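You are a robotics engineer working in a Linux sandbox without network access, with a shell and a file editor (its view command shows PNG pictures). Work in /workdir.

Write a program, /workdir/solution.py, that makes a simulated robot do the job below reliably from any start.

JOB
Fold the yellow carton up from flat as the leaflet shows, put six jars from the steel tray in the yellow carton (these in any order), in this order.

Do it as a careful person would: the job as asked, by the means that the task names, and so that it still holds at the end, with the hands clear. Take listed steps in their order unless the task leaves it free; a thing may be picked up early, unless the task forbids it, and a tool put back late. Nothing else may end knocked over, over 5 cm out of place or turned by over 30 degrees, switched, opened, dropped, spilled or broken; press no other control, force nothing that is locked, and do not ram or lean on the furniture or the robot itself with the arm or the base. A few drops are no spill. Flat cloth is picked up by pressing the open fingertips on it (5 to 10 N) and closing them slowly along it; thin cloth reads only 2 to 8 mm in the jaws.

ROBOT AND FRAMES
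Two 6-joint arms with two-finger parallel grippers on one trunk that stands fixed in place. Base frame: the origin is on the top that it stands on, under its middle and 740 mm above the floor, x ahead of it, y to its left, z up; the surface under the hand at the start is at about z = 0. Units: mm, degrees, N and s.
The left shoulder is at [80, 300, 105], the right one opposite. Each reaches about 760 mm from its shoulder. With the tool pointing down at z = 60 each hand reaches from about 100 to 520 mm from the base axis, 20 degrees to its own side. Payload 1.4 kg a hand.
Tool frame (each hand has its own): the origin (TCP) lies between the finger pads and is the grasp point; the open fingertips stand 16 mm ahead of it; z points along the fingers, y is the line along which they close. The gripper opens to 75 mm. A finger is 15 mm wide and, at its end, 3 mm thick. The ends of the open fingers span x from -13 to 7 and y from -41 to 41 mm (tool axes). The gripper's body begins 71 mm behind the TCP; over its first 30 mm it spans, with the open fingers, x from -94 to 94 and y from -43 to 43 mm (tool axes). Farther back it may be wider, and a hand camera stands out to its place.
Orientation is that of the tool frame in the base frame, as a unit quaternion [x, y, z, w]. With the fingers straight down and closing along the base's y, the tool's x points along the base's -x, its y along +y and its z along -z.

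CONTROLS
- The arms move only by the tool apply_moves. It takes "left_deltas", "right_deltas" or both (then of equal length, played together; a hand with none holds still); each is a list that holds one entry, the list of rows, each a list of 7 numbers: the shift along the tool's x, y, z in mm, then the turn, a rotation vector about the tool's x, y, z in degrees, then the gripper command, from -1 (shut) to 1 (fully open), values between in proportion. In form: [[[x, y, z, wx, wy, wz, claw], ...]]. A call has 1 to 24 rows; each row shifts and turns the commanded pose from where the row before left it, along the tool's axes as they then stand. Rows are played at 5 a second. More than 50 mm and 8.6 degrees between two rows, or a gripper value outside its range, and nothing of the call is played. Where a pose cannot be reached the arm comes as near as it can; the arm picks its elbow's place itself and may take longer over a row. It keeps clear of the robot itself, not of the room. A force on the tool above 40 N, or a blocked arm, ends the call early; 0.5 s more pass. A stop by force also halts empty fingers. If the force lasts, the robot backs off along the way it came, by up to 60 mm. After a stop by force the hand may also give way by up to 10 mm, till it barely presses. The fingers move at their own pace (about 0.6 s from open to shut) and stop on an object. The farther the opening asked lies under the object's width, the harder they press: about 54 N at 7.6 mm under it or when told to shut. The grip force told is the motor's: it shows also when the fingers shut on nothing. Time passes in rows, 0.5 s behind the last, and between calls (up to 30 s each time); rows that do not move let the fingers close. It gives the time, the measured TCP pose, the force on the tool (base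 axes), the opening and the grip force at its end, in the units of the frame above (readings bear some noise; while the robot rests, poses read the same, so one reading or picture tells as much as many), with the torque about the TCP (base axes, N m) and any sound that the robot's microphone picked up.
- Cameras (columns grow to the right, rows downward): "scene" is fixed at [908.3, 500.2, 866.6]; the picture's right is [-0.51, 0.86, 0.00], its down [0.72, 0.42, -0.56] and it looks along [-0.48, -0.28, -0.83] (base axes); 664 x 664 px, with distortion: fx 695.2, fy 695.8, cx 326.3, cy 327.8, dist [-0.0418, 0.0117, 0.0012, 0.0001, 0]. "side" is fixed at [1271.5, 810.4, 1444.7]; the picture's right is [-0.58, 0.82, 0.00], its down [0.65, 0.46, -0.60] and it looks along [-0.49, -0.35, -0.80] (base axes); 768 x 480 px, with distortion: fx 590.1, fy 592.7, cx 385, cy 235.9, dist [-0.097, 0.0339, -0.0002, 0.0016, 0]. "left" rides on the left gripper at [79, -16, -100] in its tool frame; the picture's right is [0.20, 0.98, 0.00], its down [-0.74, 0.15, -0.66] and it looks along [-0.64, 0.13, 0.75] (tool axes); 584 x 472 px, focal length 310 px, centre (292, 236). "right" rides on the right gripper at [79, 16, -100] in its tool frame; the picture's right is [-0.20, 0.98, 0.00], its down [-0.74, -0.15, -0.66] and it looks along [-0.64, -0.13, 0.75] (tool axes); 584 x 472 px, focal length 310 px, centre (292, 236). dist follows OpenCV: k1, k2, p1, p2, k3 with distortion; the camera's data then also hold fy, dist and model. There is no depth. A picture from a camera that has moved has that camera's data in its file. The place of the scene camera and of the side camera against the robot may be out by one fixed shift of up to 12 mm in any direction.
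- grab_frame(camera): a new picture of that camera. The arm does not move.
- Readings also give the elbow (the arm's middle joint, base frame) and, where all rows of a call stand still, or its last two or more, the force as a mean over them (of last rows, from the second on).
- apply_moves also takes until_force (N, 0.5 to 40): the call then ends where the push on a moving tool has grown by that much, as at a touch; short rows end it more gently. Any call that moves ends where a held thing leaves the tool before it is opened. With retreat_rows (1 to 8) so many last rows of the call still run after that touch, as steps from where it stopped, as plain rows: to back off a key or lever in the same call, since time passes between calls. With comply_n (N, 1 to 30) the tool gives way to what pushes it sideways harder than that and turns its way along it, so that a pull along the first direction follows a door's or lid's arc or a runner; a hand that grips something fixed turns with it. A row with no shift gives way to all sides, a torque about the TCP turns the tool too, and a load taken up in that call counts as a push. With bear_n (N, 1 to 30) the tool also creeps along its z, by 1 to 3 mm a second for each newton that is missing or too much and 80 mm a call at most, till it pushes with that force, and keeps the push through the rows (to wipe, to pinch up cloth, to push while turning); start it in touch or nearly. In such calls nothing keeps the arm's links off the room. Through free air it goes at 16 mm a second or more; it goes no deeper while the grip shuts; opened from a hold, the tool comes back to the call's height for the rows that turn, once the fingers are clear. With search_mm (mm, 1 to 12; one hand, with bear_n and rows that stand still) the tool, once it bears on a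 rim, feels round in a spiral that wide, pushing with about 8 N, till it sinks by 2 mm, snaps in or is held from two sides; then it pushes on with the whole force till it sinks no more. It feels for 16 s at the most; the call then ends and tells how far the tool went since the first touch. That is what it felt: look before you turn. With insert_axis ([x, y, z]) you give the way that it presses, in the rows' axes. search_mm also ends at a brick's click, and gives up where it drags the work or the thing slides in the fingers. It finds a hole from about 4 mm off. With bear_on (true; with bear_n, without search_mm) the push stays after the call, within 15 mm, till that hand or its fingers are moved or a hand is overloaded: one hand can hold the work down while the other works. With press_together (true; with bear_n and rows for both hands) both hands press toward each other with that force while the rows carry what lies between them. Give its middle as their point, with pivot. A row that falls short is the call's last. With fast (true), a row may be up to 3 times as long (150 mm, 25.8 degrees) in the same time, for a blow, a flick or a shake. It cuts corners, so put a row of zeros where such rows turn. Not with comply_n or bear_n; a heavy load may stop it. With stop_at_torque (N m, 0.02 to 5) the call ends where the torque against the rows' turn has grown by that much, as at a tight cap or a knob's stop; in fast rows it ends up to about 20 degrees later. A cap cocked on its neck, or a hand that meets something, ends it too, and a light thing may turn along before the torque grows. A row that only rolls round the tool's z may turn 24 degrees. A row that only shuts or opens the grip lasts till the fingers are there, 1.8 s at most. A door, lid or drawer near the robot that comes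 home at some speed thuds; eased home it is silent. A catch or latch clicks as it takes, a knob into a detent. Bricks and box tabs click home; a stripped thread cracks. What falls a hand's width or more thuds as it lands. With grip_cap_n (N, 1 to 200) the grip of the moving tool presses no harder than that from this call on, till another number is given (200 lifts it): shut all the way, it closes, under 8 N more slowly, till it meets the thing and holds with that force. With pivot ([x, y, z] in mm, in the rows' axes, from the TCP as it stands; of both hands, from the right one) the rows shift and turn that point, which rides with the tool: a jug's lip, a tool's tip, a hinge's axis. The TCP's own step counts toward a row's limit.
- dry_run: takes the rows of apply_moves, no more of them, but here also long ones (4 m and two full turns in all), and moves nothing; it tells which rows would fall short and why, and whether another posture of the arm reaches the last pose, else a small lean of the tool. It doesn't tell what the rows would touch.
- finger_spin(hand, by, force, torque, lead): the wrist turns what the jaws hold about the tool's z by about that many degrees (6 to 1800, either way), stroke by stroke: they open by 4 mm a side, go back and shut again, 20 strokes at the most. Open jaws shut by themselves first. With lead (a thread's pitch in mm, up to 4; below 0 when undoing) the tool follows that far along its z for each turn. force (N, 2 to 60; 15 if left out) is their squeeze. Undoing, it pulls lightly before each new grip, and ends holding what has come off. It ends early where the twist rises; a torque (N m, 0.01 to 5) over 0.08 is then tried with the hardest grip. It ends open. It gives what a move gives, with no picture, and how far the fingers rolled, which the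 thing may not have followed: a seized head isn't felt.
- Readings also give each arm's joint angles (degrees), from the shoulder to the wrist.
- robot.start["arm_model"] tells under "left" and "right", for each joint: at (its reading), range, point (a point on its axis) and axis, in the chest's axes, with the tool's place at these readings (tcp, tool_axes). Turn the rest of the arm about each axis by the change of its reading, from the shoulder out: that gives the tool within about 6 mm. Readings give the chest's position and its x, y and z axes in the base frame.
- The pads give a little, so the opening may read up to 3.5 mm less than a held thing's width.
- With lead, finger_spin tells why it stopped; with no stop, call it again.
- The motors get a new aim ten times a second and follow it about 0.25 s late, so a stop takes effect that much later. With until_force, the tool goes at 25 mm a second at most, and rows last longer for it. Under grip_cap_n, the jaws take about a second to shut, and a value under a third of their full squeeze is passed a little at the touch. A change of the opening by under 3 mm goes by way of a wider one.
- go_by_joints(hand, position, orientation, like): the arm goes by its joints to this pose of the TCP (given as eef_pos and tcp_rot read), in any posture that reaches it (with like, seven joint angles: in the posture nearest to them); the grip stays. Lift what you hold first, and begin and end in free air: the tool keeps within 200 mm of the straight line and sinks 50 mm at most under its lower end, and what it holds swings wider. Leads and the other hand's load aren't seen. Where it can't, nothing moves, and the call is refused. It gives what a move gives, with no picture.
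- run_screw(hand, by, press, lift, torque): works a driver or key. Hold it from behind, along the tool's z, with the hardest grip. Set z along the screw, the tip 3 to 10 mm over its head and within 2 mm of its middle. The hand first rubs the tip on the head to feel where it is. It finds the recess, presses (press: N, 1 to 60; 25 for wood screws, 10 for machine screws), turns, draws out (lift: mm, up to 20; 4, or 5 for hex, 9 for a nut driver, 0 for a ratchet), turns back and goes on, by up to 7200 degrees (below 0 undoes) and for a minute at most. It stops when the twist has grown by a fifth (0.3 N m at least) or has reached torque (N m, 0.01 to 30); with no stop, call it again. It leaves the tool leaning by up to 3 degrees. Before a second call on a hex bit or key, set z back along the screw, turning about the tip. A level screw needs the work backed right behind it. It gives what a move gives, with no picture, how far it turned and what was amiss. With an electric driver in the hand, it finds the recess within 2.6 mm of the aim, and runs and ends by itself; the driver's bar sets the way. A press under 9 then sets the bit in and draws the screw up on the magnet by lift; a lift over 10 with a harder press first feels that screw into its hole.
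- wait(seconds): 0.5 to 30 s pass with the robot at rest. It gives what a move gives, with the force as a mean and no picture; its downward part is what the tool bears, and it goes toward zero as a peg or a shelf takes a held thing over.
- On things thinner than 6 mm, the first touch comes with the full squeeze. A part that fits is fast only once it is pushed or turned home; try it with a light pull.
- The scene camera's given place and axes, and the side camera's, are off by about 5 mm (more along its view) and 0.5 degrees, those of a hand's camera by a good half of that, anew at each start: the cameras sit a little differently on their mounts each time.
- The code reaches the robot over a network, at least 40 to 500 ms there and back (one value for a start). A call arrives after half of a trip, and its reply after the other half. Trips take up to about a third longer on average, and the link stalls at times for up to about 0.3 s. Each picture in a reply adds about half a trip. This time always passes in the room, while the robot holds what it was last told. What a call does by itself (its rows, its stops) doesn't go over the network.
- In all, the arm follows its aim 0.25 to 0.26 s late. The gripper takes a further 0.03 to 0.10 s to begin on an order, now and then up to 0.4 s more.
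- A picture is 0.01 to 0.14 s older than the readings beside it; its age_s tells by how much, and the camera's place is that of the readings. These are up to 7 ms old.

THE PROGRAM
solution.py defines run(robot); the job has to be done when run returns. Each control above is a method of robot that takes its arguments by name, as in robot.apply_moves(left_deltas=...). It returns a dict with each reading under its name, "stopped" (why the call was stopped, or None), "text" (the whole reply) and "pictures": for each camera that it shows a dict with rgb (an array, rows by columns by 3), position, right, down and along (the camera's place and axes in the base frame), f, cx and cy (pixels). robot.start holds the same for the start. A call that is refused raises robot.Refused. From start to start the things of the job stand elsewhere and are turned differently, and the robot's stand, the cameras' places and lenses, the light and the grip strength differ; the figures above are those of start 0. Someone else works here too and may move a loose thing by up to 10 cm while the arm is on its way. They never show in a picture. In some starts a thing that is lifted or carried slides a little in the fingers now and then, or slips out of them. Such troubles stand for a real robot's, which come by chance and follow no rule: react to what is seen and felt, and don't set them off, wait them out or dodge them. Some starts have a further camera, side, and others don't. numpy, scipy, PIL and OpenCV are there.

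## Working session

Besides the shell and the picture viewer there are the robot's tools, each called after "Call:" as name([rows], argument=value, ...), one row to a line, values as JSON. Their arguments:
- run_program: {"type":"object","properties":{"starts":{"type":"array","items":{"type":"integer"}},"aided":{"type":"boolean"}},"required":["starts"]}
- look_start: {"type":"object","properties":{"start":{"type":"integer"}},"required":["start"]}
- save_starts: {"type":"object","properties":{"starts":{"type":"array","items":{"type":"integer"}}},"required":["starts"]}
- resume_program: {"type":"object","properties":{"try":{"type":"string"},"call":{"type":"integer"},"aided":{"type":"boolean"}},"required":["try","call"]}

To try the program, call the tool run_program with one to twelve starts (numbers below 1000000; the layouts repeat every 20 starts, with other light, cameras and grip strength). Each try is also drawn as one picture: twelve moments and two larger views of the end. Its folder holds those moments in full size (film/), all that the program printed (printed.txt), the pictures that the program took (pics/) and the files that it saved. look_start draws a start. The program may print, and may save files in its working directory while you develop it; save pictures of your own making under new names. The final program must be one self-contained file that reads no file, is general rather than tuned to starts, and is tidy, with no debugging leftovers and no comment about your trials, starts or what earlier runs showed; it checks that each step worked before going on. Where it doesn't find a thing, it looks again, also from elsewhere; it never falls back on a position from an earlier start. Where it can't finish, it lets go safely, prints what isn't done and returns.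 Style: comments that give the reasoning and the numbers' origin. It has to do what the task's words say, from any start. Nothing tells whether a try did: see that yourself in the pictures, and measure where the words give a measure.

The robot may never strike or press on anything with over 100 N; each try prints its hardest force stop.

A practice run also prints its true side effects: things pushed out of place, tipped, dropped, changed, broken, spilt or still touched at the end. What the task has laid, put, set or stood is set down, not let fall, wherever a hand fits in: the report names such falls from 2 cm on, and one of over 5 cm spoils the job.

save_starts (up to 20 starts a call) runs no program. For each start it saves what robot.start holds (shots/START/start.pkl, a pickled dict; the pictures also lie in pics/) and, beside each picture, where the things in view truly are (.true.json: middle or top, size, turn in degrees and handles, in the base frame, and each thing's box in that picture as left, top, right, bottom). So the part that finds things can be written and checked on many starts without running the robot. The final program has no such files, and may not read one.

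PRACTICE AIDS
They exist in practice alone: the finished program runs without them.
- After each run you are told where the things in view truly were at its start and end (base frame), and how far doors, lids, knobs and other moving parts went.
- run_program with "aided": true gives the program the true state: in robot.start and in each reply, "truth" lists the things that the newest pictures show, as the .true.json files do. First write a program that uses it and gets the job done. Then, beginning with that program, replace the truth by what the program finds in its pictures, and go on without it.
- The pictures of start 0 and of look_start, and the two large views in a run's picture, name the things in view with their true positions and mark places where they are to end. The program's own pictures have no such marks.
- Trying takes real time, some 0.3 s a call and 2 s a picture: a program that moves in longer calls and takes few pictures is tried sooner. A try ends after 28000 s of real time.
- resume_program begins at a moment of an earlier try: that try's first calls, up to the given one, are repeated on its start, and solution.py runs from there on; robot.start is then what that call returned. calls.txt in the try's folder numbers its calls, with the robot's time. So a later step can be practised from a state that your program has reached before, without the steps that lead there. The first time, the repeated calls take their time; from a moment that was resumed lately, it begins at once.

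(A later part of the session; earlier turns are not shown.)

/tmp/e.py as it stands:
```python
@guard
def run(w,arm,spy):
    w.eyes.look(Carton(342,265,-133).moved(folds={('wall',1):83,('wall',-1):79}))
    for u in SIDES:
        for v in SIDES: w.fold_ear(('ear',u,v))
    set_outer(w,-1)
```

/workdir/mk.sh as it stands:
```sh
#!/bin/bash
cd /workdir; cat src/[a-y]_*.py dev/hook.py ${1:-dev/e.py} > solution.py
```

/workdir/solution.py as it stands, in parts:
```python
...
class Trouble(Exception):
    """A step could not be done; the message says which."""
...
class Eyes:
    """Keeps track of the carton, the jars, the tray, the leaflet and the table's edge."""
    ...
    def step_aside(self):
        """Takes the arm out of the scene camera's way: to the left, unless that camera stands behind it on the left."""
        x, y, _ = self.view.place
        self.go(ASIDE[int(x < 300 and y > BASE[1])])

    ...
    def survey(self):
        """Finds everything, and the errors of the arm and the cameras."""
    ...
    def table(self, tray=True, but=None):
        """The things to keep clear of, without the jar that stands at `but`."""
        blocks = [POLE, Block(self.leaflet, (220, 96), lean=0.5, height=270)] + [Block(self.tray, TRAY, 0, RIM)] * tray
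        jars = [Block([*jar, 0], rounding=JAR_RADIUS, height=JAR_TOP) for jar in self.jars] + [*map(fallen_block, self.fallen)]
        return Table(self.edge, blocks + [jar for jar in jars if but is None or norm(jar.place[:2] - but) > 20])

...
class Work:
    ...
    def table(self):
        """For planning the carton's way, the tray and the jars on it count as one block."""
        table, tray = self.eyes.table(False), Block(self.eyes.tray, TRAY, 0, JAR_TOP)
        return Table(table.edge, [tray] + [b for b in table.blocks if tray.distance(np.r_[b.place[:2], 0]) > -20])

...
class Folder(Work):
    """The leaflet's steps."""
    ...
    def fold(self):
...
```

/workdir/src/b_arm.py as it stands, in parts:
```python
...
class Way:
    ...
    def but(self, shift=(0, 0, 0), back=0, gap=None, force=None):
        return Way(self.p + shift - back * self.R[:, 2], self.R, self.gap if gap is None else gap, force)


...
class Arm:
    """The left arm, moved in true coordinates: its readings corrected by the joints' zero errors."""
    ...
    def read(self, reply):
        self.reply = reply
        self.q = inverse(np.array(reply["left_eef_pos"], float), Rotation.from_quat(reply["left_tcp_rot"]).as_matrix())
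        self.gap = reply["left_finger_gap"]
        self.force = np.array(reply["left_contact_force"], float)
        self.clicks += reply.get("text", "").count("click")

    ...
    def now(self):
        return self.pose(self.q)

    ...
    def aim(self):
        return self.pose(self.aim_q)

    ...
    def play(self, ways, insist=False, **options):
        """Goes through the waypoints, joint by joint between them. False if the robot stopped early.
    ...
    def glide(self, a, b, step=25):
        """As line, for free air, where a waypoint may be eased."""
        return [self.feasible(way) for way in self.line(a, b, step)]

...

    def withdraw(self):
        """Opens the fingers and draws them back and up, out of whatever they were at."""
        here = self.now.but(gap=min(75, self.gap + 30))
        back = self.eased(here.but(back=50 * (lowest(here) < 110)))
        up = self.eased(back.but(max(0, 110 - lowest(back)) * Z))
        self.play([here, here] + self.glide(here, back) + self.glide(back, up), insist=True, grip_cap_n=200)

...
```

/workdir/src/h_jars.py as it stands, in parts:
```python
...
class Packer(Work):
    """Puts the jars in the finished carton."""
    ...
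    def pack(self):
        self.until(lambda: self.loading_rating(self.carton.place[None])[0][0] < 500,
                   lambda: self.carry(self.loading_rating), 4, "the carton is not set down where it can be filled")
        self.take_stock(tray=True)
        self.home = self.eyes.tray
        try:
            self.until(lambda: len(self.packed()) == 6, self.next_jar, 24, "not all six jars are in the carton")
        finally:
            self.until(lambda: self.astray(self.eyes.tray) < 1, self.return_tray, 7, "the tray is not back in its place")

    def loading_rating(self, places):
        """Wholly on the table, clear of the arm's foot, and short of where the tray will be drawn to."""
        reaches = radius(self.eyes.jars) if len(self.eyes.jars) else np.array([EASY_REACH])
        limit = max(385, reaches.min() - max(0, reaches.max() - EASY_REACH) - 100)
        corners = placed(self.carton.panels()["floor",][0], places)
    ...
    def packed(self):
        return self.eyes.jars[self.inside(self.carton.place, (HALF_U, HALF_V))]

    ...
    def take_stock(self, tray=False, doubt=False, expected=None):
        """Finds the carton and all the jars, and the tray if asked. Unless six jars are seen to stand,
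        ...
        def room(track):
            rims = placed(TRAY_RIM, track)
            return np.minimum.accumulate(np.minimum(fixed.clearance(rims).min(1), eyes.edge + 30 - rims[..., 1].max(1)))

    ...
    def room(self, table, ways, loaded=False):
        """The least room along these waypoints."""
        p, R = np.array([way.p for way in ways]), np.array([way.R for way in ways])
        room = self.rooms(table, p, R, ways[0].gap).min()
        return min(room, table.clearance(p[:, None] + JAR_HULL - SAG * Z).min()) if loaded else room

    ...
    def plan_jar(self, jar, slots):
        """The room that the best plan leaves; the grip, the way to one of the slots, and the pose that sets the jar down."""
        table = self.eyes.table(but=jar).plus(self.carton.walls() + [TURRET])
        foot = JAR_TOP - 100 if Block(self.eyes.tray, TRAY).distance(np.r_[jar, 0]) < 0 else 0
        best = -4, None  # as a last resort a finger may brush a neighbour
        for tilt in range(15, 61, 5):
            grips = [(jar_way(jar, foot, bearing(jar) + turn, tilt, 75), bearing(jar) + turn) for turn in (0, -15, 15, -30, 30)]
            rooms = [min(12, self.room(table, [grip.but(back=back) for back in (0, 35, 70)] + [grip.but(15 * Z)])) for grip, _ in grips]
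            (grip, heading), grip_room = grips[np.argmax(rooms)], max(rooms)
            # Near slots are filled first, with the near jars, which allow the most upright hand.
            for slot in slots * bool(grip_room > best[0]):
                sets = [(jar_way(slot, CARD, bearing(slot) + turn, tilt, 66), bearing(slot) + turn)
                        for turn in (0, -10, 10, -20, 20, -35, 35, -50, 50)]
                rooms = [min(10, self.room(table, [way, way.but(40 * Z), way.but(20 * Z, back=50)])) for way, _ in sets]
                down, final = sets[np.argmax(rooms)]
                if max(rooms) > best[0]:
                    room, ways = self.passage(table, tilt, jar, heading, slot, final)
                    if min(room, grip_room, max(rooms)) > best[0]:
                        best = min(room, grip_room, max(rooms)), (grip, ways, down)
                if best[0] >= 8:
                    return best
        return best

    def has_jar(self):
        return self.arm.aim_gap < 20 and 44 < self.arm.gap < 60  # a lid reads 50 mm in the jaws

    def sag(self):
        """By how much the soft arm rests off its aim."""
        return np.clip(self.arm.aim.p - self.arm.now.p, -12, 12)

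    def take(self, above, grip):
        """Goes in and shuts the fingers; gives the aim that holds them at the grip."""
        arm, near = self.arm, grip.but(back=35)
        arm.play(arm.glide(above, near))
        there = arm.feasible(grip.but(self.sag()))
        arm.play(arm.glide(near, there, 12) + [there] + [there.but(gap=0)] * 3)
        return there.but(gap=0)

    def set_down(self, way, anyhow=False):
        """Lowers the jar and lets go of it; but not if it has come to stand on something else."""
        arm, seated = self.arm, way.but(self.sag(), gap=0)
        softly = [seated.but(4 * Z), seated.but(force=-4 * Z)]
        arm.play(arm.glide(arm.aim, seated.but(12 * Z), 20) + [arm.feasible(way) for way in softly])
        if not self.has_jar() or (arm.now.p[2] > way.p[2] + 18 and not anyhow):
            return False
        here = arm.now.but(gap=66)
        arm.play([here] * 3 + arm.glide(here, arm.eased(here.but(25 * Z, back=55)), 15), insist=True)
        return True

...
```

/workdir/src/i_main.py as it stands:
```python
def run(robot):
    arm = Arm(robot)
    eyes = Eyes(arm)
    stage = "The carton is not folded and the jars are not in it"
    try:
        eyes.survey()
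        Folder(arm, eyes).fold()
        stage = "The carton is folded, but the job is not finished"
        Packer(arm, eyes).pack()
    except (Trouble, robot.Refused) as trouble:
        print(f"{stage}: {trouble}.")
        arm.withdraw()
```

```bash
cd /workdir; cat > src/a_0.py <<'E'
"""Folds the yellow carton up from flat, then puts the six jars from the steel tray in it.

The leaflet stands between the two arms, so the left arm does everything:
  1. It surveys the table. The flat blank, seen from several postures and touched, calibrates the arm and the cameras.
  2. It folds in the leaflet's order: long walls up, ears in, outer end walls up, inner walls over and down till their
     tabs click. No finger gets under card that lies on the table, so each flap is first slid out over the table's edge.
  3. It draws the tray within reach, sets the jars in the carton one by one, and pushes the tray back.
Each step is checked in a new picture, and is repeated if it has not worked.
Lengths are in mm, angles in degrees, forces in N; places are in the base frame unless a comment says otherwise.
"""
E
python3 - <<'E'
def sub(f,a,b,n=1):
    s=open(f).read(); assert s.count(a)>=1 and (n==0 or s.count(a)==n),(f,a,s.count(a)); open(f,'w').write(s.replace(a,b))
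f='src/h_jars.py'
sub(f,'''    def has_jar(self):
        return self.arm.aim_gap < 20 and 44 < self.arm.gap < 60  # a lid reads 50 mm in the jaws

    def sag(self):
        """By how much the soft arm rests off its aim."""
        return np.clip(self.arm.aim.p - self.arm.now.p, -12, 12)

''','')
sub(f,'self.has_jar()','arm.has_jar()',0)
sub(f,'self.sag()','arm.sag()',0)
sub(f,'''            rooms = [min(12, self.room(table, [grip.but(back=back) for back in (0, 35, 70)] + [grip.but(15 * Z)])) for grip, _ in grips]
''','''            rooms = [min(12, self.room(table, [grip.but(back=back) for back in (0, 35, 70)] + [grip.but(15 * Z)]))
                     for grip, _ in grips]
''')
sub(f,'''7, "the tray is not back in its place")
''','''7, "the tray is not back in its place")
        self.eyes.step_aside()
        self.take_stock()
        if len(self.packed()) != 6:
            raise Trouble("the last look does not show six jars in the carton")
''')
f='src/b_arm.py'
sub(f,'''    def withdraw(self):
        """Opens the fingers and draws them back and up, out of whatever they were at."""
''','''    def sag(self):
        """By how much the soft arm rests off its aim."""
        return np.clip(self.aim.p - self.now.p, -12, 12)

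    def has_jar(self):
        return self.aim_gap < 20 and 44 < self.gap < 60  # a lid reads 50 mm in the jaws

    def withdraw(self):
        """Opens the fingers and draws them back and up, out of whatever they were at."""
        if self.has_jar():  # it is not let fall, but lowered till the force exceeds what the joints' friction can feign
            self.play(self.glide(self.now, self.now.but(min(0, 30 - self.now.p[2]) * Z), 10), until_force=18)
''')
open('src/i_main.py','w').write('''

def run(robot):
    arm = Arm(robot)
    eyes = Eyes(arm)
    undone = "The carton is not folded and the jars are not in it"
    try:
        eyes.survey()
        Folder(arm, eyes).fold()
        undone = "The carton is folded, but the job is not finished"
        Packer(arm, eyes).pack()
        print("The carton is folded and the six jars stand in it.")
    except Exception as trouble:  # whatever the cause, the hand must not be left holding on
        print(f"{undone}: {trouble}.")
        arm.withdraw()
''')
E
tail -c 300 src/h_jars.py | cat -A | tail -4
cat > fin.sh <<'E'
#!/bin/bash
cd /workdir; cat src/[a-y]_*.py > solution.py; python3 -m py_compile solution.py && wc solution.py
E
chmod +x fin.sh; ./fin.sh; python3 -m pyflakes solution.py; python3 -m pycodestyle --max-line-length=132 solution.py | head; grep -n "has_jar\|\.sag" dev/*.py | head; cat dev/e.py; ./mk.sh; timeout 500 python3 dev/mock.py 4 2>&1 | tail -3
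```

```text
        arm.withdraw()$
        self.take_stock()$
        return True$
$
  2256  16177 121286 solution.py
4 372s cpu35 wPwCeeCeelClCkCkCCT 10/20R FAIL [('pack', 1936), ('until', 1519), ('next_jar', 1997), ('move_jar', 2178), ('set_down', 2152)] UnboundLocalError("cannot access local variable 'arm' where it is not associated with a value")
python3.13: No module named pyflakes
python3.13: No module named pycodestyle
```

```bash
cd /workdir; sed -i 's/arm, seated = self.arm, way.but(arm.sag(), gap=0)/arm, seated = self.arm, way.but(self.arm.sag(), gap=0)/' src/h_jars.py; grep -n "has_jar\|sag()" src/*.py; sed -i '1d' src/i_main.py; ./fin.sh; python3 - <<'E'
import ast,re
s=open('/workdir/solution.py').read(); t=ast.parse(s)
names=set()
for n in ast.walk(t):
    if isinstance(n,(ast.FunctionDef,ast.ClassDef)): names.add(n.name)
for n in t.body:
    if isinstance(n,ast.Assign):
        for x in ast.walk(n.targets[0]):
            if isinstance(x,ast.Name): names.add(x.id)
print('unused',[n for n in names if len(re.findall(r'\b'+n+r'\b',s))<2])
print('4 blank',len(re.findall(r'\n\n\n\n',s)), [m.group(1) for m in re.finditer(r'[^\n]\n\n?((?:def|class) \w+)',s)])
E
./mk.sh; timeout 500 python3 dev/mock.py 4 2>&1 | tail -3
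```

```text
src/b_arm.py:135:    def has_jar(self):
src/b_arm.py:140:        if self.has_jar():  # it is not let fall, but lowered till the force exceeds what the joints' friction can feign
src/h_jars.py:258:        there = arm.feasible(grip.but(arm.sag()))
src/h_jars.py:264:        arm, seated = self.arm, way.but(self.arm.sag(), gap=0)
src/h_jars.py:267:        if not arm.has_jar() or (arm.now.p[2] > way.p[2] + 18 and not anyhow):
src/h_jars.py:290:        if not (arm.has_jar() and arm.play(path) and arm.has_jar() and eyes.in_place() and self.set_down(down)):
src/h_jars.py:291:            if arm.has_jar():  # the way is barred, the carton moved or the slot taken, so the jar goes back
src/h_jars.py:345:        self.missed = [] if arm.has_jar() else self.missed + [grip]
src/h_jars.py:347:        if arm.has_jar() and arm.play(arm.glide(there, lifted)) and arm.play(arm.route(over, 125)):
  2255  16177 121290 solution.py
unused []
4 blank 0 ['def sin', 'class Way', 'class Block', 'def faces', 'def straight_edge', 'def strain']
4 460s cpu42 wPwCeeCeelClCkCkCCT 10/20 10/25 10/30 10/35 10/40 3/50 10/45 10/20R ok
```

Call:
run_program(starts=[133,1000,1001,1002,1003,1004,1005,1006,1007,1008,1009], aided=false)

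```text
start 133: the program ran to its end; ended at 617 s after 278 calls; force stops 0; side effects: none; picture: runs/046_start133/film.png
truly, at the start (base frame, mm): yellow carton middle [359.0, 233.0, 2.0], turned -166.0 degrees; jar middle [788.0, 121.0, 54.0], turned 171.0 degrees; yellow carton inside top [360.0, 229.0, 3.0], turned -166.0 degrees; jar middle [780.0, 209.0, 54.0], turned -156.0 degrees; jar middle [772.0, 296.0, 54.0], turned -164.0 degrees; jar middle [686.0, 289.0, 54.0], turned 179.0 degrees; jar middle [702.0, 114.0, 54.0], turned -167.0 degrees; jar middle [694.0, 201.0, 54.0], turned -172.0 degrees; yellow carton front wall middle [329.0, 347.0, 2.0], turned to 0.0 degrees (shut 90.0, open 0.0); yellow carton left outer wall middle [511.0, 272.0, 2.0], turned to 0.0 degrees (shut 90.0, open 0.0); yellow carton left front ear middle [494.0, 388.0, 2.0], turned to 0.0 degrees (shut 90.0, open 0.0); yellow carton left wall top middle [540.0, 279.0, 2.0], turned to 0.0 degrees (shut 90.0, open 0.0); yellow carton left inner wall middle [569.0, 287.0, 2.0], turned to 0.0 degrees (shut 90.0, open 0.0); yellow carton back wall middle [388.0, 118.0, 2.0], turned to 0.0 degrees (shut 90.0, open 0.0); leaflet middle [389.0, -91.0, 133.0], turned -179.0 degrees; yellow carton left back ear middle [551.0, 162.0, 2.0], turned to 0.0 degrees (shut 90.0, open 0.0)
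truly, at the end (base frame, mm): yellow carton middle [346.0, 214.0, 2.0], turned 82.0 degrees; jar middle [305.0, 218.0, 53.0], turned 155.0 degrees; yellow carton inside top [342.0, 214.0, 3.0], turned 82.0 degrees; jar middle [315.0, 298.0, 53.0], turned -178.0 degrees; jar middle [285.0, 148.0, 53.0], turned 172.0 degrees; jar middle [379.0, 209.0, 53.0], turned 155.0 degrees; jar middle [391.0, 284.0, 53.0], turned 155.0 degrees; jar middle [373.0, 135.0, 53.0], turned -172.0 degrees; yellow carton back wall middle [253.0, 227.0, 28.0], turned to 86.0 degrees (shut 90.0, open 0.0); leaflet middle [389.0, -91.0, 133.0], turned -179.0 degrees; yellow carton left back ear middle [277.0, 95.0, 30.0], turned to 89.7 degrees (shut 90.0, open 0.0); yellow carton left wall top middle [328.0, 87.0, 55.0], turned to 80.1 degrees (shut 90.0, open 0.0); yellow carton right back ear middle [312.0, 347.0, 30.0], turned to 89.7 degrees (shut 90.0, open 0.0); yellow carton left inner wall middle [329.0, 91.0, 30.0], turned to 99.0 degrees (shut 90.0, open 0.0); yellow carton left outer wall middle [328.0, 84.0, 28.0], turned to 89.5 degrees (shut 90.0, open 0.0); yellow carton right wall top middle [363.0, 340.0, 55.0], turned to 80.1 degrees (shut 90.0, open 0.0)
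truly, parts that move: yellow carton front wall turns from 90 (shut) to 0 (open) degrees: 0 at the start, 0 to 137.7 on the way, 86 at the end; yellow carton left outer wall turns from 90 (shut) to 0 (open) degrees: 0 at the start, 0 to 93.1 on the way, 89.5 at the end; yellow carton left front ear turns from 90 (shut) to 0 (open) degrees: 0 at the start, -4.4 to 152.6 on the way, 89.7 at the end; yellow carton left wall top turns from 90 (shut) to 0 (open) degrees: 0 at the start, 0 to 97 on the way, 80.1 at the end; yellow carton left inner wall turns from 90 (shut) to 0 (open) degrees: 0 at the start, 0 to 108.5 on the way, 99 at the end; yellow carton back wall turns from 90 (shut) to 0 (open) degrees: 0 at the start, -0.1 to 137.5 on the way, 86 at the end; yellow carton left back ear turns from 90 (shut) to 0 (open) degrees: 0 at the start, -0.9 to 152.9 on the way, 89.7 at the end; yellow carton right outer wall turns from 90 (shut) to 0 (open) degrees: 0 at the start, 0 to 91.4 on the way, 89.5 at the end

start 1000: the program ran to its end; ended at 565 s after 286 calls; force stops 1, the hardest at 40 N; side effects: none; picture: runs/046_start1000/film.png
truly, at the start (base frame, mm): yellow carton middle [294.0, 211.0, 2.0], turned -158.0 degrees; jar middle [773.0, 209.0, 54.0], turned -154.0 degrees; yellow carton inside top [295.0, 207.0, 3.0], turned -158.0 degrees; jar middle [687.0, 199.0, 54.0], turned -170.0 degrees; jar middle [763.0, 296.0, 54.0], turned -162.0 degrees; jar middle [677.0, 286.0, 54.0], turned -179.0 degrees; jar middle [697.0, 112.0, 54.0], turned -165.0 degrees; jar middle [783.0, 122.0, 54.0], turned 173.0 degrees; yellow carton left outer wall middle [440.0, 270.0, 2.0], turned to 0.0 degrees (shut 90.0, open 0.0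); yellow carton left wall top middle [467.0, 281.0, 2.0], turned to 0.0 degrees (shut 90.0, open 0.0); yellow carton left front ear middle [407.0, 382.0, 2.0], turned to 0.0 degrees (shut 90.0, open 0.0); yellow carton left inner wall middle [495.0, 292.0, 2.0], turned to 0.0 degrees (shut 90.0, open 0.0); yellow carton front wall middle [249.0, 320.0, 2.0], turned to 0.0 degrees (shut 90.0, open 0.0); yellow carton left back ear middle [495.0, 166.0, 2.0], turned to 0.0 degrees (shut 90.0, open 0.0); leaflet middle [344.0, -99.0, 133.0], turned -178.0 degrees; yellow carton back wall middle [338.0, 101.0, 2.0], turned to 0.0 degrees (shut 90.0, open 0.0)
truly, at the end (base frame, mm): yellow carton middle [320.0, 199.0, 2.0], turned 82.0 degrees; jar middle [280.0, 281.0, 53.0], turned 174.0 degrees; yellow carton inside top [316.0, 199.0, 3.0], turned 82.0 degrees; jar middle [269.0, 208.0, 53.0], turned 163.0 degrees; jar middle [262.0, 128.0, 53.0], turned 171.0 degrees; jar middle [362.0, 272.0, 53.0], turned 155.0 degrees; jar middle [349.0, 196.0, 53.0], turned -149.0 degrees; jar middle [341.0, 115.0, 53.0], turned -170.0 degrees; leaflet middle [344.0, -99.0, 133.0], turned -178.0 degrees; yellow carton right back ear middle [287.0, 332.0, 29.0], turned to 89.7 degrees (shut 90.0, open 0.0); yellow carton back wall middle [228.0, 212.0, 28.0], turned to 87.3 degrees (shut 90.0, open 0.0); yellow carton right wall top middle [338.0, 325.0, 55.0], turned to 80.2 degrees (shut 90.0, open 0.0); yellow carton right outer wall middle [338.0, 329.0, 28.0], turned to 89.5 degrees (shut 90.0, open 0.0); yellow carton right inner wall middle [337.0, 322.0, 30.0], turned to 98.9 degrees (shut 90.0, open 0.0); yellow carton right front ear middle [389.0, 318.0, 30.0],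 turned to 89.7 degrees (shut 90.0, open 0.0); yellow carton left back ear middle [252.0, 79.0, 29.0], turned to 89.7 degrees (shut 90.0, open 0.0)
truly, parts that move: yellow carton left outer wall turns from 90 (shut) to 0 (open) degrees: 0 at the start, 0 to 93.9 on the way, 89.5 at the end; yellow carton left wall top turns from 90 (shut) to 0 (open) degrees: 0 at the start, 0 to 96.8 on the way, 80.5 at the end; yellow carton left front ear turns from 90 (shut) to 0 (open) degrees: 0 at the start, -9.1 to 148.6 on the way, 89.7 at the end; yellow carton left inner wall turns from 90 (shut) to 0 (open) degrees: 0 at the start, 0 to 110.5 on the way, 98.6 at the end; yellow carton front wall turns from 90 (shut) to 0 (open) degrees: 0 at the start, 0 to 140.6 on the way, 86.1 at the end; yellow carton left back ear turns from 90 (shut) to 0 (open) degrees: 0 at the start, -1.1 to 150.9 on the way, 89.7 at the end; yellow carton back wall turns from 90 (shut) to 0 (open) degrees: 0 at the start, -0.1 to 135.6 on the way, 87.3 at the end; yellow carton right outer wall turns from 90 (shut) to 0 (open) degrees: 0 at the start, 0 to 91.2 on the way, 89.5 at the end

start 1001: the program ran to its end; ended at 586 s after 271 calls; force stops 0; side effects: none; picture: runs/046_start1001/film.png
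truly, at the start (base frame, mm): yellow carton middle [283.0, 186.0, 2.0], turned -179.0 degrees; jar middle [696.0, 50.0, 54.0], turned 110.0 degrees; yellow carton inside top [283.0, 182.0, 3.0], turned -179.0 degrees; jar middle [606.0, 134.0, 54.0], turned 99.0 degrees; jar middle [782.0, 138.0, 54.0], turned 85.0 degrees; jar middle [608.0, 48.0, 54.0], turned 77.0 degrees; jar middle [694.0, 136.0, 54.0], turned 94.0 degrees; jar middle [784.0, 52.0, 54.0], turned 102.0 degrees; yellow carton left front ear middle [449.0, 307.0, 2.0], turned to 0.0 degrees (shut 90.0, open 0.0); yellow carton left outer wall middle [440.0, 190.0, 2.0], turned to 0.0 degrees (shut 90.0, open 0.0); yellow carton front wall middle [280.0, 304.0, 2.0], turned to 0.0 degrees (shut 90.0, open 0.0); yellow carton left wall top middle [470.0, 191.0, 2.0], turned to 0.0 degrees (shut 90.0, open 0.0); yellow carton left inner wall middle [499.0, 192.0, 2.0], turned to 0.0 degrees (shut 90.0, open 0.0); leaflet middle [380.0, -115.0, 133.0], turned 180.0 degrees; yellow carton left back ear middle [455.0, 74.0, 2.0], turned to 0.0 degrees (shut 90.0, open 0.0); yellow carton back wall middle [286.0, 68.0, 2.0], turned to 0.0 degrees (shut 90.0, open 0.0)
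truly, at the end (base frame, mm): yellow carton middle [319.0, 211.0, 2.0], turned 75.0 degrees; jar middle [277.0, 222.0, 53.0], turned 30.0 degrees; yellow carton inside top [315.0, 212.0, 3.0], turned 75.0 degrees; jar middle [298.0, 300.0, 53.0], turned 97.0 degrees; jar middle [250.0, 152.0, 53.0], turned 64.0 degrees; jar middle [350.0, 201.0, 53.0], turned 69.0 degrees; jar middle [371.0, 278.0, 53.0], turned 50.0 degrees; jar middle [331.0, 124.0, 53.0], turned 81.0 degrees; leaflet middle [380.0, -117.0, 133.0], turned 179.0 degrees; yellow carton right back ear middle [302.0, 347.0, 29.0], turned to 89.7 degrees (shut 90.0, open 0.0); yellow carton back wall middle [229.0, 235.0, 28.0], turned to 87.2 degrees (shut 90.0, open 0.0); yellow carton right wall top middle [352.0, 334.0, 55.0], turned to 80.6 degrees (shut 90.0, open 0.0); yellow carton right inner wall middle [351.0, 330.0, 30.0], turned to 98.5 degrees (shut 90.0, open 0.0); yellow carton right outer wall middle [353.0, 337.0, 28.0], turned to 89.5 degrees (shut 90.0, open 0.0); yellow carton right front ear middle [402.0, 320.0, 30.0], turned to 89.7 degrees (shut 90.0, open 0.0); yellow carton left back ear middle [236.0, 101.0, 29.0], turned to 89.7 degrees (shut 90.0, open 0.0)
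truly, parts that move: yellow carton left front ear turns from 90 (shut) to 0 (open) degrees: 0 at the start, -6.9 to 150.3 on the way, 89.7 at the end; yellow carton left outer wall turns from 90 (shut) to 0 (open) degrees: 0 at the start, 0 to 93.7 on the way, 89.5 at the end; yellow carton front wall turns from 90 (shut) to 0 (open) degrees: 0 at the start, 0 to 139.6 on the way, 86 at the end; yellow carton left wall top turns from 90 (shut) to 0 (open) degrees: 0 at the start, 0 to 97 on the way, 79.9 at the end; yellow carton left inner wall turns from 90 (shut) to 0 (open) degrees: 0 at the start, 0 to 113.5 on the way, 99.2 at the end; yellow carton left back ear turns from 90 (shut) to 0 (open) degrees: 0 at the start, -0.8 to 151.7 on the way, 89.7 at the end; yellow carton back wall turns from 90 (shut) to 0 (open) degrees: 0 at the start, -0.1 to 139.3 on the way, 87.2 at the end; yellow carton right outer wall turns from 90 (shut) to 0 (open) degrees: 0 at the start, 0 to 90.7 on the way, 89.5 at the end

start 1002: the program ran to its end; ended at 606 s after 265 calls; force stops 0; side effects: none; picture: runs/046_start1002/film.png
truly, at the start (base frame, mm): yellow carton middle [304.0, 216.0, 2.0], turned -174.0 degrees; jar middle [624.0, 223.0, 54.0], turned 174.0 degrees; yellow carton inside top [305.0, 213.0, 3.0], turned -174.0 degrees; jar middle [710.0, 135.0, 54.0], turned -161.0 degrees; jar middle [710.0, 223.0, 54.0], turned -169.0 degrees; jar middle [624.0, 135.0, 54.0], turned -177.0 degrees; jar middle [710.0, 47.0, 54.0], turned 166.0 degrees; jar middle [624.0, 47.0, 54.0], turned -172.0 degrees; yellow carton left front ear middle [461.0, 349.0, 2.0], turned to 0.0 degrees (shut 90.0, open 0.0); yellow carton left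 outer wall middle [461.0, 232.0, 2.0], turned to 0.0 degrees (shut 90.0, open 0.0); yellow carton left wall top middle [491.0, 235.0, 2.0], turned to 0.0 degrees (shut 90.0, open 0.0); yellow carton front wall middle [292.0, 334.0, 2.0], turned to 0.0 degrees (shut 90.0, open 0.0); yellow carton left inner wall middle [520.0, 238.0, 2.0], turned to 0.0 degrees (shut 90.0, open 0.0); leaflet middle [311.0, -99.0, 133.0], turned 173.0 degrees; yellow carton left back ear middle [484.0, 117.0, 2.0], turned to 0.0 degrees (shut 90.0, open 0.0); yellow carton back wall middle [316.0, 99.0, 2.0], turned to 0.0 degrees (shut 90.0, open 0.0)
truly, at the end (base frame, mm): yellow carton middle [337.0, 219.0, 2.0], turned 83.0 degrees; jar middle [297.0, 303.0, 53.0], turned 178.0 degrees; yellow carton inside top [333.0, 220.0, 3.0], turned 83.0 degrees; jar middle [291.0, 226.0, 53.0], turned -172.0 degrees; jar middle [278.0, 152.0, 53.0], turned 175.0 degrees; jar middle [379.0, 291.0, 53.0], turned 157.0 degrees; jar middle [356.0, 142.0, 53.0], turned -144.0 degrees; jar middle [373.0, 217.0, 53.0], turned 136.0 degrees; yellow carton right back ear middle [302.0, 352.0, 29.0], turned to 89.7 degrees (shut 90.0, open 0.0); leaflet middle [311.0, -99.0, 133.0], turned 173.0 degrees; yellow carton back wall middle [245.0, 231.0, 28.0], turned to 86.9 degrees (shut 90.0, open 0.0); yellow carton right wall top middle [353.0, 346.0, 55.0], turned to 82.5 degrees (shut 90.0, open 0.0); yellow carton right inner wall middle [353.0, 342.0, 29.0], turned to 96.7 degrees (shut 90.0, open 0.0); yellow carton right outer wall middle [354.0, 349.0, 28.0], turned to 89.5 degrees (shut 90.0, open 0.0); yellow carton right front ear middle [405.0, 339.0, 30.0], turned to 89.7 degrees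 (shut 90.0, open 0.0); yellow carton left back ear middle [270.0, 99.0, 29.0], turned to 89.7 degrees (shut 90.0, open 0.0)
truly, parts that move: yellow carton left front ear turns from 90 (shut) to 0 (open) degrees: 0 at the start, -6.3 to 152.5 on the way, 89.7 at the end; yellow carton left outer wall turns from 90 (shut) to 0 (open) degrees: 0 at the start, 0 to 93.3 on the way, 89.5 at the end; yellow carton left wall top turns from 90 (shut) to 0 (open) degrees: 0 at the start, 0 to 98 on the way, 80.9 at the end; yellow carton front wall turns from 90 (shut) to 0 (open) degrees: 0 at the start, 0 to 138.9 on the way, 86 at the end; yellow carton left inner wall turns from 90 (shut) to 0 (open) degrees: 0 at the start, 0 to 107 on the way, 98.2 at the end; yellow carton left back ear turns from 90 (shut) to 0 (open) degrees: 0 at the start, -3.3 to 153.4 on the way, 89.7 at the end; yellow carton back wall turns from 90 (shut) to 0 (open) degrees: 0 at the start, -0.1 to 136.9 on the way, 86.9 at the end; yellow carton right outer wall turns from 90 (shut) to 0 (open) degrees: 0 at the start, 0 to 92.2 on the way, 89.5 at the end

start 1003: the program ran to its end; ended at 625 s after 265 calls; force stops 1, the hardest at 40 N; side effects: none; picture: runs/046_start1003/film.png
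truly, at the start (base frame, mm): yellow carton middle [315.0, 213.0, 2.0], turned -161.0 degrees; jar middle [757.0, 192.0, 54.0], turned 8.0 degrees; jar middle [664.0, 272.0, 54.0], turned -9.0 degrees; jar middle [750.0, 279.0, 54.0], turned 13.0 degrees; jar middle [765.0, 104.0, 54.0], turned -1.0 degrees; jar middle [672.0, 184.0, 54.0], turned 24.0 degrees; jar middle [680.0, 96.0, 54.0], turned 16.0 degrees; yellow carton left outer wall middle [464.0, 264.0, 2.0], turned to 0.0 degrees (shut 90.0, open 0.0); yellow carton left front ear middle [438.0, 378.0, 2.0], turned to 0.0 degrees (shut 90.0, open 0.0); yellow carton left wall top middle [493.0, 273.0, 2.0], turned to 0.0 degrees (shut 90.0, open 0.0); yellow carton left inner wall middle [520.0, 282.0, 2.0], turned to 0.0 degrees (shut 90.0, open 0.0); yellow carton front wall middle [277.0, 325.0, 2.0], turned to 0.0 degrees (shut 90.0, open 0.0); leaflet middle [394.0, -113.0, 133.0], turned 173.0 degrees; yellow carton left back ear middle [512.0, 157.0, 2.0], turned to 0.0 degrees (shut 90.0, open 0.0); yellow carton back wall middle [353.0, 101.0, 2.0], turned to 0.0 degrees (shut 90.0, open 0.0); yellow carton right outer wall middle [166.0, 163.0, 2.0], turned to 0.0 degrees (shut 90.0, open 0.0)
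truly, at the end (base frame, mm): yellow carton middle [335.0, 207.0, 2.0], turned 83.0 degrees; jar middle [298.0, 291.0, 53.0], turned -11.0 degrees; jar middle [288.0, 213.0, 53.0], turned 3.0 degrees; jar middle [275.0, 138.0, 53.0], turned -3.0 degrees; jar middle [377.0, 279.0, 53.0], turned 9.0 degrees; jar middle [366.0, 205.0, 53.0], turned 18.0 degrees; jar middle [358.0, 127.0, 53.0], turned 18.0 degrees; leaflet middle [394.0, -113.0, 133.0], turned 173.0 degrees; yellow carton right back ear middle [301.0, 340.0, 28.0], turned to 89.7 degrees (shut 90.0, open 0.0); yellow carton back wall middle [243.0, 219.0, 28.0], turned to 88.3 degrees (shut 90.0, open 0.0); yellow carton right wall top middle [351.0, 334.0, 55.0], turned to 80.8 degrees (shut 90.0, open 0.0); yellow carton right inner wall middle [350.0, 330.0, 30.0], turned to 98.3 degrees (shut 90.0, open 0.0); yellow carton right outer wall middle [351.0, 337.0, 28.0], turned to 89.5 degrees (shut 90.0, open 0.0); yellow carton right front ear middle [402.0, 327.0, 30.0], turned to 89.7 degrees (shut 90.0, open 0.0); yellow carton left back ear middle [268.0, 87.0, 28.0], turned to 89.7 degrees (shut 90.0, open 0.0); yellow carton left wall top middle [318.0, 80.0, 55.0], turned to 80.2 degrees (shut 90.0, open 0.0)
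truly, parts that move: yellow carton left outer wall turns from 90 (shut) to 0 (open) degrees: 0 at the start, 0 to 94.6 on the way, 89.5 at the end; yellow carton left front ear turns from 90 (shut) to 0 (open) degrees: 0 at the start, -0.9 to 151.2 on the way, 89.7 at the end; yellow carton left wall top turns from 90 (shut) to 0 (open) degrees: 0 at the start, 0 to 97.8 on the way, 80.2 at the end; yellow carton left inner wall turns from 90 (shut) to 0 (open) degrees: 0 at the start, 0 to 113 on the way, 98.9 at the end; yellow carton front wall turns from 90 (shut) to 0 (open) degrees: 0 at the start, 0 to 135 on the way, 86 at the end; yellow carton left back ear turns from 90 (shut) to 0 (open) degrees: 0 at the start, -0.7 to 154.8 on the way, 89.7 at the end; yellow carton back wall turns from 90 (shut) to 0 (open) degrees: 0 at the start, -0.1 to 134.8 on the way, 88.3 at the end; yellow carton right outer wall turns from 90 (shut) to 0 (open) degrees: 0 at the start, 0 to 93 on the way, 89.5 at the end

start 1004: the program ran to its end; ended at 515 s after 261 calls; force stops 0; side effects: none; picture: runs/046_start1004/film.png
truly, at the start (base frame, mm): yellow carton middle [285.0, 172.0, 2.0], turned -171.0 degrees; jar middle [694.0, 274.0, 54.0], turned -164.0 degrees; yellow carton inside top [286.0, 168.0, 3.0], turned -171.0 degrees; jar middle [702.0, 186.0, 54.0], turned -156.0 degrees; jar middle [616.0, 179.0, 54.0], turned -172.0 degrees; jar middle [710.0, 99.0, 54.0], turned 171.0 degrees; jar middle [624.0, 91.0, 54.0], turned -167.0 degrees; jar middle [608.0, 267.0, 54.0], turned 179.0 degrees; yellow carton left front ear middle [433.0, 315.0, 2.0], turned to 0.0 degrees (shut 90.0, open 0.0); yellow carton left outer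 wall middle [441.0, 198.0, 2.0], turned to 0.0 degrees (shut 90.0, open 0.0); yellow carton left wall top middle [470.0, 203.0, 2.0], turned to 0.0 degrees (shut 90.0, open 0.0); yellow carton front wall middle [266.0, 289.0, 2.0], turned to 0.0 degrees (shut 90.0, open 0.0); yellow carton left inner wall middle [499.0, 208.0, 2.0], turned to 0.0 degrees (shut 90.0, open 0.0); leaflet middle [351.0, -98.0, 133.0], turned 177.0 degrees; yellow carton left back ear middle [471.0, 85.0, 2.0], turned to 0.0 degrees (shut 90.0, open 0.0); yellow carton back wall middle [305.0, 55.0, 2.0], turned to 0.0 degrees (shut 90.0, open 0.0)
truly, at the end (base frame, mm): yellow carton middle [340.0, 206.0, 2.0], turned 83.0 degrees; jar middle [303.0, 290.0, 53.0], turned 178.0 degrees; yellow carton inside top [336.0, 206.0, 3.0], turned 83.0 degrees; jar middle [294.0, 212.0, 53.0], turned 167.0 degrees; jar middle [286.0, 137.0, 53.0], turned 175.0 degrees; jar middle [386.0, 282.0, 53.0], turned 158.0 degrees; jar middle [376.0, 203.0, 53.0], turned -146.0 degrees; jar middle [363.0, 128.0, 53.0], turned -169.0 degrees; leaflet middle [351.0, -98.0, 133.0], turned 177.0 degrees; yellow carton right back ear middle [306.0, 339.0, 29.0], turned to 89.7 degrees (shut 90.0, open 0.0); yellow carton back wall middle [248.0, 218.0, 28.0], turned to 86.6 degrees (shut 90.0, open 0.0); yellow carton right wall top middle [357.0, 333.0, 55.0], turned to 80.1 degrees (shut 90.0, open 0.0); yellow carton right inner wall middle [356.0, 329.0, 30.0], turned to 99.0 degrees (shut 90.0, open 0.0); yellow carton right outer wall middle [357.0, 336.0, 28.0], turned to 89.5 degrees (shut 90.0, open 0.0); yellow carton right front ear middle [408.0, 326.0, 30.0], turned to 89.7 degrees (shut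 90.0, open 0.0); yellow carton left back ear middle [273.0, 86.0, 29.0], turned to 89.7 degrees (shut 90.0, open 0.0)
truly, parts that move: yellow carton left front ear turns from 90 (shut) to 0 (open) degrees: 0 at the start, -3.5 to 153.5 on the way, 89.7 at the end; yellow carton left outer wall turns from 90 (shut) to 0 (open) degrees: 0 at the start, 0 to 94.5 on the way, 89.5 at the end; yellow carton left wall top turns from 90 (shut) to 0 (open) degrees: 0 at the start, 0 to 97.5 on the way, 79.8 at the end; yellow carton front wall turns from 90 (shut) to 0 (open) degrees: 0 at the start, 0 to 137.1 on the way, 86 at the end; yellow carton left inner wall turns from 90 (shut) to 0 (open) degrees: 0 at the start, 0 to 112 on the way, 99.3 at the end; yellow carton left back ear turns from 90 (shut) to 0 (open) degrees: 0 at the start, -1.8 to 151.8 on the way, 89.7 at the end; yellow carton back wall turns from 90 (shut) to 0 (open) degrees: 0 at the start, -0.1 to 135.8 on the way, 86.6 at the end; yellow carton right outer wall turns from 90 (shut) to 0 (open) degrees: 0 at the start, -0.1 to 90.6 on the way, 89.5 at the end

start 1005: the program ran to its end; ended at 523 s after 278 calls; force stops 0; side effects: none; picture: runs/046_start1005/film.png
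truly, at the start (base frame, mm): yellow carton middle [280.0, 232.0, 2.0], turned -164.0 degrees; jar middle [724.0, 299.0, 54.0], turned -1.0 degrees; yellow carton inside top [282.0, 228.0, 3.0], turned -164.0 degrees; jar middle [625.0, 226.0, 54.0], turned 10.0 degrees; jar middle [709.0, 212.0, 54.0], turned -6.0 degrees; jar middle [695.0, 125.0, 54.0], turned -15.0 degrees; jar middle [610.0, 139.0, 54.0], turned 2.0 degrees; jar middle [639.0, 313.0, 54.0], turned -23.0 degrees; yellow carton left outer wall middle [432.0, 275.0, 2.0], turned to 0.0 degrees (shut 90.0, open 0.0); yellow carton left wall top middle [461.0, 283.0, 2.0], turned to 0.0 degrees (shut 90.0, open 0.0); yellow carton left inner wall middle [489.0, 291.0, 2.0], turned to 0.0 degrees (shut 90.0, open 0.0); yellow carton left front ear middle [411.0, 390.0, 2.0], turned to 0.0 degrees (shut 90.0, open 0.0); yellow carton left back ear middle [475.0, 165.0, 2.0], turned to 0.0 degrees (shut 90.0, open 0.0); yellow carton front wall middle [248.0, 345.0, 2.0], turned to 0.0 degrees (shut 90.0, open 0.0); yellow carton back wall middle [313.0, 118.0, 2.0], turned to 0.0 degrees (shut 90.0, open 0.0); leaflet middle [343.0, -88.0, 133.0], turned 178.0 degrees
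truly, at the end (base frame, mm): yellow carton middle [357.0, 219.0, 2.0], turned 91.0 degrees; jar middle [306.0, 298.0, 53.0], turned 21.0 degrees; yellow carton inside top [353.0, 219.0, 3.0], turned 91.0 degrees; jar middle [306.0, 221.0, 53.0], turned -39.0 degrees; jar middle [305.0, 144.0, 53.0], turned -9.0 degrees; jar middle [388.0, 305.0, 53.0], turned -29.0 degrees; jar middle [386.0, 144.0, 53.0], turned 11.0 degrees; jar middle [388.0, 224.0, 53.0], turned -19.0 degrees; yellow carton right back ear middle [304.0, 346.0, 30.0], turned to 89.7 degrees (shut 90.0, open 0.0); leaflet middle [343.0, -88.0, 133.0], turned 178.0 degrees; yellow carton back wall middle [264.0, 218.0, 28.0], turned to 86.1 degrees (shut 90.0, open 0.0); yellow carton right wall top middle [356.0, 347.0, 55.0], turned to 80.1 degrees (shut 90.0, open 0.0); yellow carton right outer wall middle [356.0, 350.0, 28.0], turned to 89.5 degrees (shut 90.0, open 0.0); yellow carton right inner wall middle [356.0, 343.0, 30.0], turned to 99.0 degrees (shut 90.0, open 0.0); yellow carton right front ear middle [407.0, 347.0, 30.0], turned to 89.7 degrees (shut 90.0, open 0.0); yellow carton left back ear middle [307.0, 91.0, 30.0], turned to 89.7 degrees (shut 90.0, open 0.0)
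truly, parts that move: yellow carton left outer wall turns from 90 (shut) to 0 (open) degrees: 0 at the start, -0.5 to 94.8 on the way, 89.5 at the end; yellow carton left wall top turns from 90 (shut) to 0 (open) degrees: 0 at the start, -0.1 to 95 on the way, 81.3 at the end; yellow carton left inner wall turns from 90 (shut) to 0 (open) degrees: 0 at the start, 0 to 113.7 on the way, 97.8 at the end; yellow carton left front ear turns from 90 (shut) to 0 (open) degrees: 0 at the start, -0.9 to 152.7 on the way, 89.7 at the end; yellow carton left back ear turns from 90 (shut) to 0 (open) degrees: 0 at the start, -1.3 to 153.5 on the way, 89.7 at the end; yellow carton front wall turns from 90 (shut) to 0 (open) degrees: 0 at the start, 0 to 134.2 on the way, 86.1 at the end; yellow carton back wall turns from 90 (shut) to 0 (open) degrees: 0 at the start, -0.1 to 135.7 on the way, 86.1 at the end; yellow carton right outer wall turns from 90 (shut) to 0 (open) degrees: 0 at the start, 0 to 90.7 on the way, 89.5 at the end

start 1006: the program ran to its end; ended at 625 s after 264 calls; force stops 0; side effects: none; picture: runs/046_start1006/film.png
truly, at the start (base frame, mm): yellow carton middle [347.0, 211.0, 2.0], turned -159.0 degrees; jar middle [810.0, 113.0, 54.0], turned -14.0 degrees; yellow carton inside top [348.0, 207.0, 3.0], turned -159.0 degrees; jar middle [835.0, 287.0, 54.0], turned 0.0 degrees; jar middle [750.0, 299.0, 54.0], turned -22.0 degrees; jar middle [822.0, 200.0, 54.0], turned -5.0 degrees; jar middle [737.0, 212.0, 54.0], turned 11.0 degrees; jar middle [724.0, 125.0, 54.0], turned 3.0 degrees; yellow carton front wall middle [304.0, 321.0, 2.0], turned to 0.0 degrees (shut 90.0, open 0.0); yellow carton left outer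 wall middle [493.0, 268.0, 2.0], turned to 0.0 degrees (shut 90.0, open 0.0); yellow carton left front ear middle [462.0, 381.0, 2.0], turned to 0.0 degrees (shut 90.0, open 0.0); yellow carton left wall top middle [521.0, 279.0, 2.0], turned to 0.0 degrees (shut 90.0, open 0.0); yellow carton left inner wall middle [549.0, 289.0, 2.0], turned to 0.0 degrees (shut 90.0, open 0.0); yellow carton back wall middle [389.0, 101.0, 2.0], turned to 0.0 degrees (shut 90.0, open 0.0); leaflet middle [499.0, -109.0, 133.0], turned 173.0 degrees; yellow carton left back ear middle [546.0, 163.0, 2.0], turned to 0.0 degrees (shut 90.0, open 0.0)
truly, at the end (base frame, mm): yellow carton middle [377.0, 216.0, 2.0], turned 91.0 degrees; jar middle [321.0, 296.0, 53.0], turned -17.0 degrees; yellow carton inside top [373.0, 216.0, 3.0], turned 91.0 degrees; jar middle [325.0, 220.0, 53.0], turned 9.0 degrees; jar middle [331.0, 141.0, 53.0], turned -4.0 degrees; jar middle [410.0, 298.0, 53.0], turned -26.0 degrees; jar middle [407.0, 221.0, 53.0], turned 16.0 degrees; jar middle [429.0, 149.0, 53.0], turned 18.0 degrees; leaflet middle [499.0, -109.0, 133.0], turned 173.0 degrees; yellow carton right back ear middle [323.0, 343.0, 30.0], turned to 89.7 degrees (shut 90.0, open 0.0); yellow carton back wall middle [284.0, 214.0, 28.0], turned to 86.0 degrees (shut 90.0, open 0.0); yellow carton right wall top middle [374.0, 344.0, 55.0], turned to 80.1 degrees (shut 90.0, open 0.0); yellow carton right outer wall middle [374.0, 347.0, 28.0], turned to 89.5 degrees (shut 90.0, open 0.0); yellow carton right inner wall middle [374.0, 340.0, 30.0], turned to 99.0 degrees (shut 90.0, open 0.0); yellow carton right front ear middle [426.0, 345.0, 29.0], turned to 89.7 degrees (shut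 90.0, open 0.0); yellow carton left wall top middle [380.0, 88.0, 55.0], turned to 79.6 degrees (shut 90.0, open 0.0)
truly, parts that move: yellow carton front wall turns from 90 (shut) to 0 (open) degrees: 0 at the start, 0 to 142.1 on the way, 86.4 at the end; yellow carton left outer wall turns from 90 (shut) to 0 (open) degrees: 0 at the start, 0 to 92.9 on the way, 89.5 at the end; yellow carton left front ear turns from 90 (shut) to 0 (open) degrees: 0 at the start, -12.4 to 146.1 on the way, 89.7 at the end; yellow carton left wall top turns from 90 (shut) to 0 (open) degrees: 0 at the start, 0 to 96.4 on the way, 79.6 at the end; yellow carton left inner wall turns from 90 (shut) to 0 (open) degrees: 0 at the start, 0 to 112.7 on the way, 99.5 at the end; yellow carton back wall turns from 90 (shut) to 0 (open) degrees: 0 at the start, -0.1 to 136.1 on the way, 86 at the end; yellow carton left back ear turns from 90 (shut) to 0 (open) degrees: 0 at the start, -1.3 to 146.4 on the way, 89.7 at the end; yellow carton right outer wall turns from 90 (shut) to 0 (open) degrees: 0 at the start, 0 to 92.1 on the way, 89.5 at the end

start 1007: the program ran to its end; ended at 575 s after 249 calls; force stops 0; side effects: none; picture: runs/046_start1007/film.png
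truly, at the start (base frame, mm): yellow carton middle [376.0, 190.0, 2.0], turned -176.0 degrees; jar middle [696.0, 234.0, 54.0], turned -19.0 degrees; yellow carton inside top [376.0, 186.0, 3.0], turned -176.0 degrees; jar middle [774.0, 138.0, 54.0], turned -2.0 degrees; jar middle [766.0, 50.0, 54.0], turned -11.0 degrees; jar middle [782.0, 226.0, 54.0], turned 3.0 degrees; jar middle [680.0, 58.0, 54.0], turned 6.0 degrees; jar middle [688.0, 146.0, 54.0], turned 14.0 degrees; yellow carton front wall middle [368.0, 308.0, 2.0], turned to 0.0 degrees (shut 90.0, open 0.0); yellow carton left front ear middle [537.0, 318.0, 2.0], turned to 0.0 degrees (shut 90.0, open 0.0); yellow carton left outer wall middle [533.0, 201.0, 2.0], turned to 0.0 degrees (shut 90.0, open 0.0); leaflet middle [333.0, -115.0, 133.0], turned 176.0 degrees; yellow carton left wall top middle [563.0, 203.0, 2.0], turned to 0.0 degrees (shut 90.0, open 0.0); yellow carton right front ear middle [199.0, 295.0, 2.0], turned to 0.0 degrees (shut 90.0, open 0.0); yellow carton right outer wall middle [219.0, 179.0, 2.0], turned to 0.0 degrees (shut 90.0, open 0.0); yellow carton left inner wall middle [592.0, 205.0, 2.0], turned to 0.0 degrees (shut 90.0, open 0.0)
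truly, at the end (base frame, mm): yellow carton middle [331.0, 222.0, 2.0], turned -89.0 degrees; jar middle [274.0, 300.0, 53.0], turned -9.0 degrees; yellow carton inside top [335.0, 222.0, 3.0], turned -89.0 degrees; jar middle [279.0, 227.0, 53.0], turned 16.0 degrees; jar middle [280.0, 149.0, 53.0], turned 1.0 degrees; jar middle [356.0, 300.0, 53.0], turned -22.0 degrees; jar middle [364.0, 228.0, 53.0], turned 22.0 degrees; jar middle [365.0, 150.0, 53.0], turned 38.0 degrees; leaflet middle [332.0, -115.0, 133.0], turned 176.0 degrees; yellow carton left front ear middle [278.0, 349.0, 29.0], turned to 89.7 degrees (shut 90.0, open 0.0); yellow carton left wall top middle [329.0, 350.0, 55.0], turned to 81.0 degrees (shut 90.0, open 0.0); yellow carton front wall middle [238.0, 221.0, 28.0], turned to 86.3 degrees (shut 90.0, open 0.0); yellow carton left outer wall middle [329.0, 353.0, 28.0], turned to 89.5 degrees (shut 90.0, open 0.0); yellow carton left inner wall middle [330.0, 346.0, 29.0], turned to 98.1 degrees (shut 90.0, open 0.0); yellow carton left back ear middle [380.0, 350.0, 28.0], turned to 89.7 degrees (shut 90.0, open 0.0); yellow carton right front ear middle [281.0, 94.0, 29.0], turned to 89.7 degrees (shut 90.0, open 0.0)
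truly, parts that move: yellow carton front wall turns from 90 (shut) to 0 (open) degrees: 0 at the start, 0 to 138 on the way, 86.3 at the end; yellow carton left front ear turns from 90 (shut) to 0 (open) degrees: 0 at the start, -4.9 to 152.8 on the way, 89.7 at the end; yellow carton left outer wall turns from 90 (shut) to 0 (open) degrees: 0 at the start, 0 to 91.9 on the way, 89.5 at the end; yellow carton left wall top turns from 90 (shut) to 0 (open) degrees: 0 at the start, -0.1 to 93 on the way, 81 at the end; yellow carton right front ear turns from 90 (shut) to 0 (open) degrees: 0 at the start, -4.9 to 146.7 on the way, 89.7 at the end; yellow carton right outer wall turns from 90 (shut) to 0 (open) degrees: 0 at the start, 0 to 92.4 on the way, 89.5 at the end; yellow carton left inner wall turns from 90 (shut) to 0 (open) degrees: 0 at the start, 0 to 109.9 on the way, 98.1 at the end; yellow carton back wall turns from 90 (shut) to 0 (open) degrees: 0 at the start, -0.1 to 142.8 on the way, 87.7 at the end

start 1008: the program ran to its end; ended at 554 s after 259 calls; force stops 0; side effects: none; picture: runs/046_start1008/film.png
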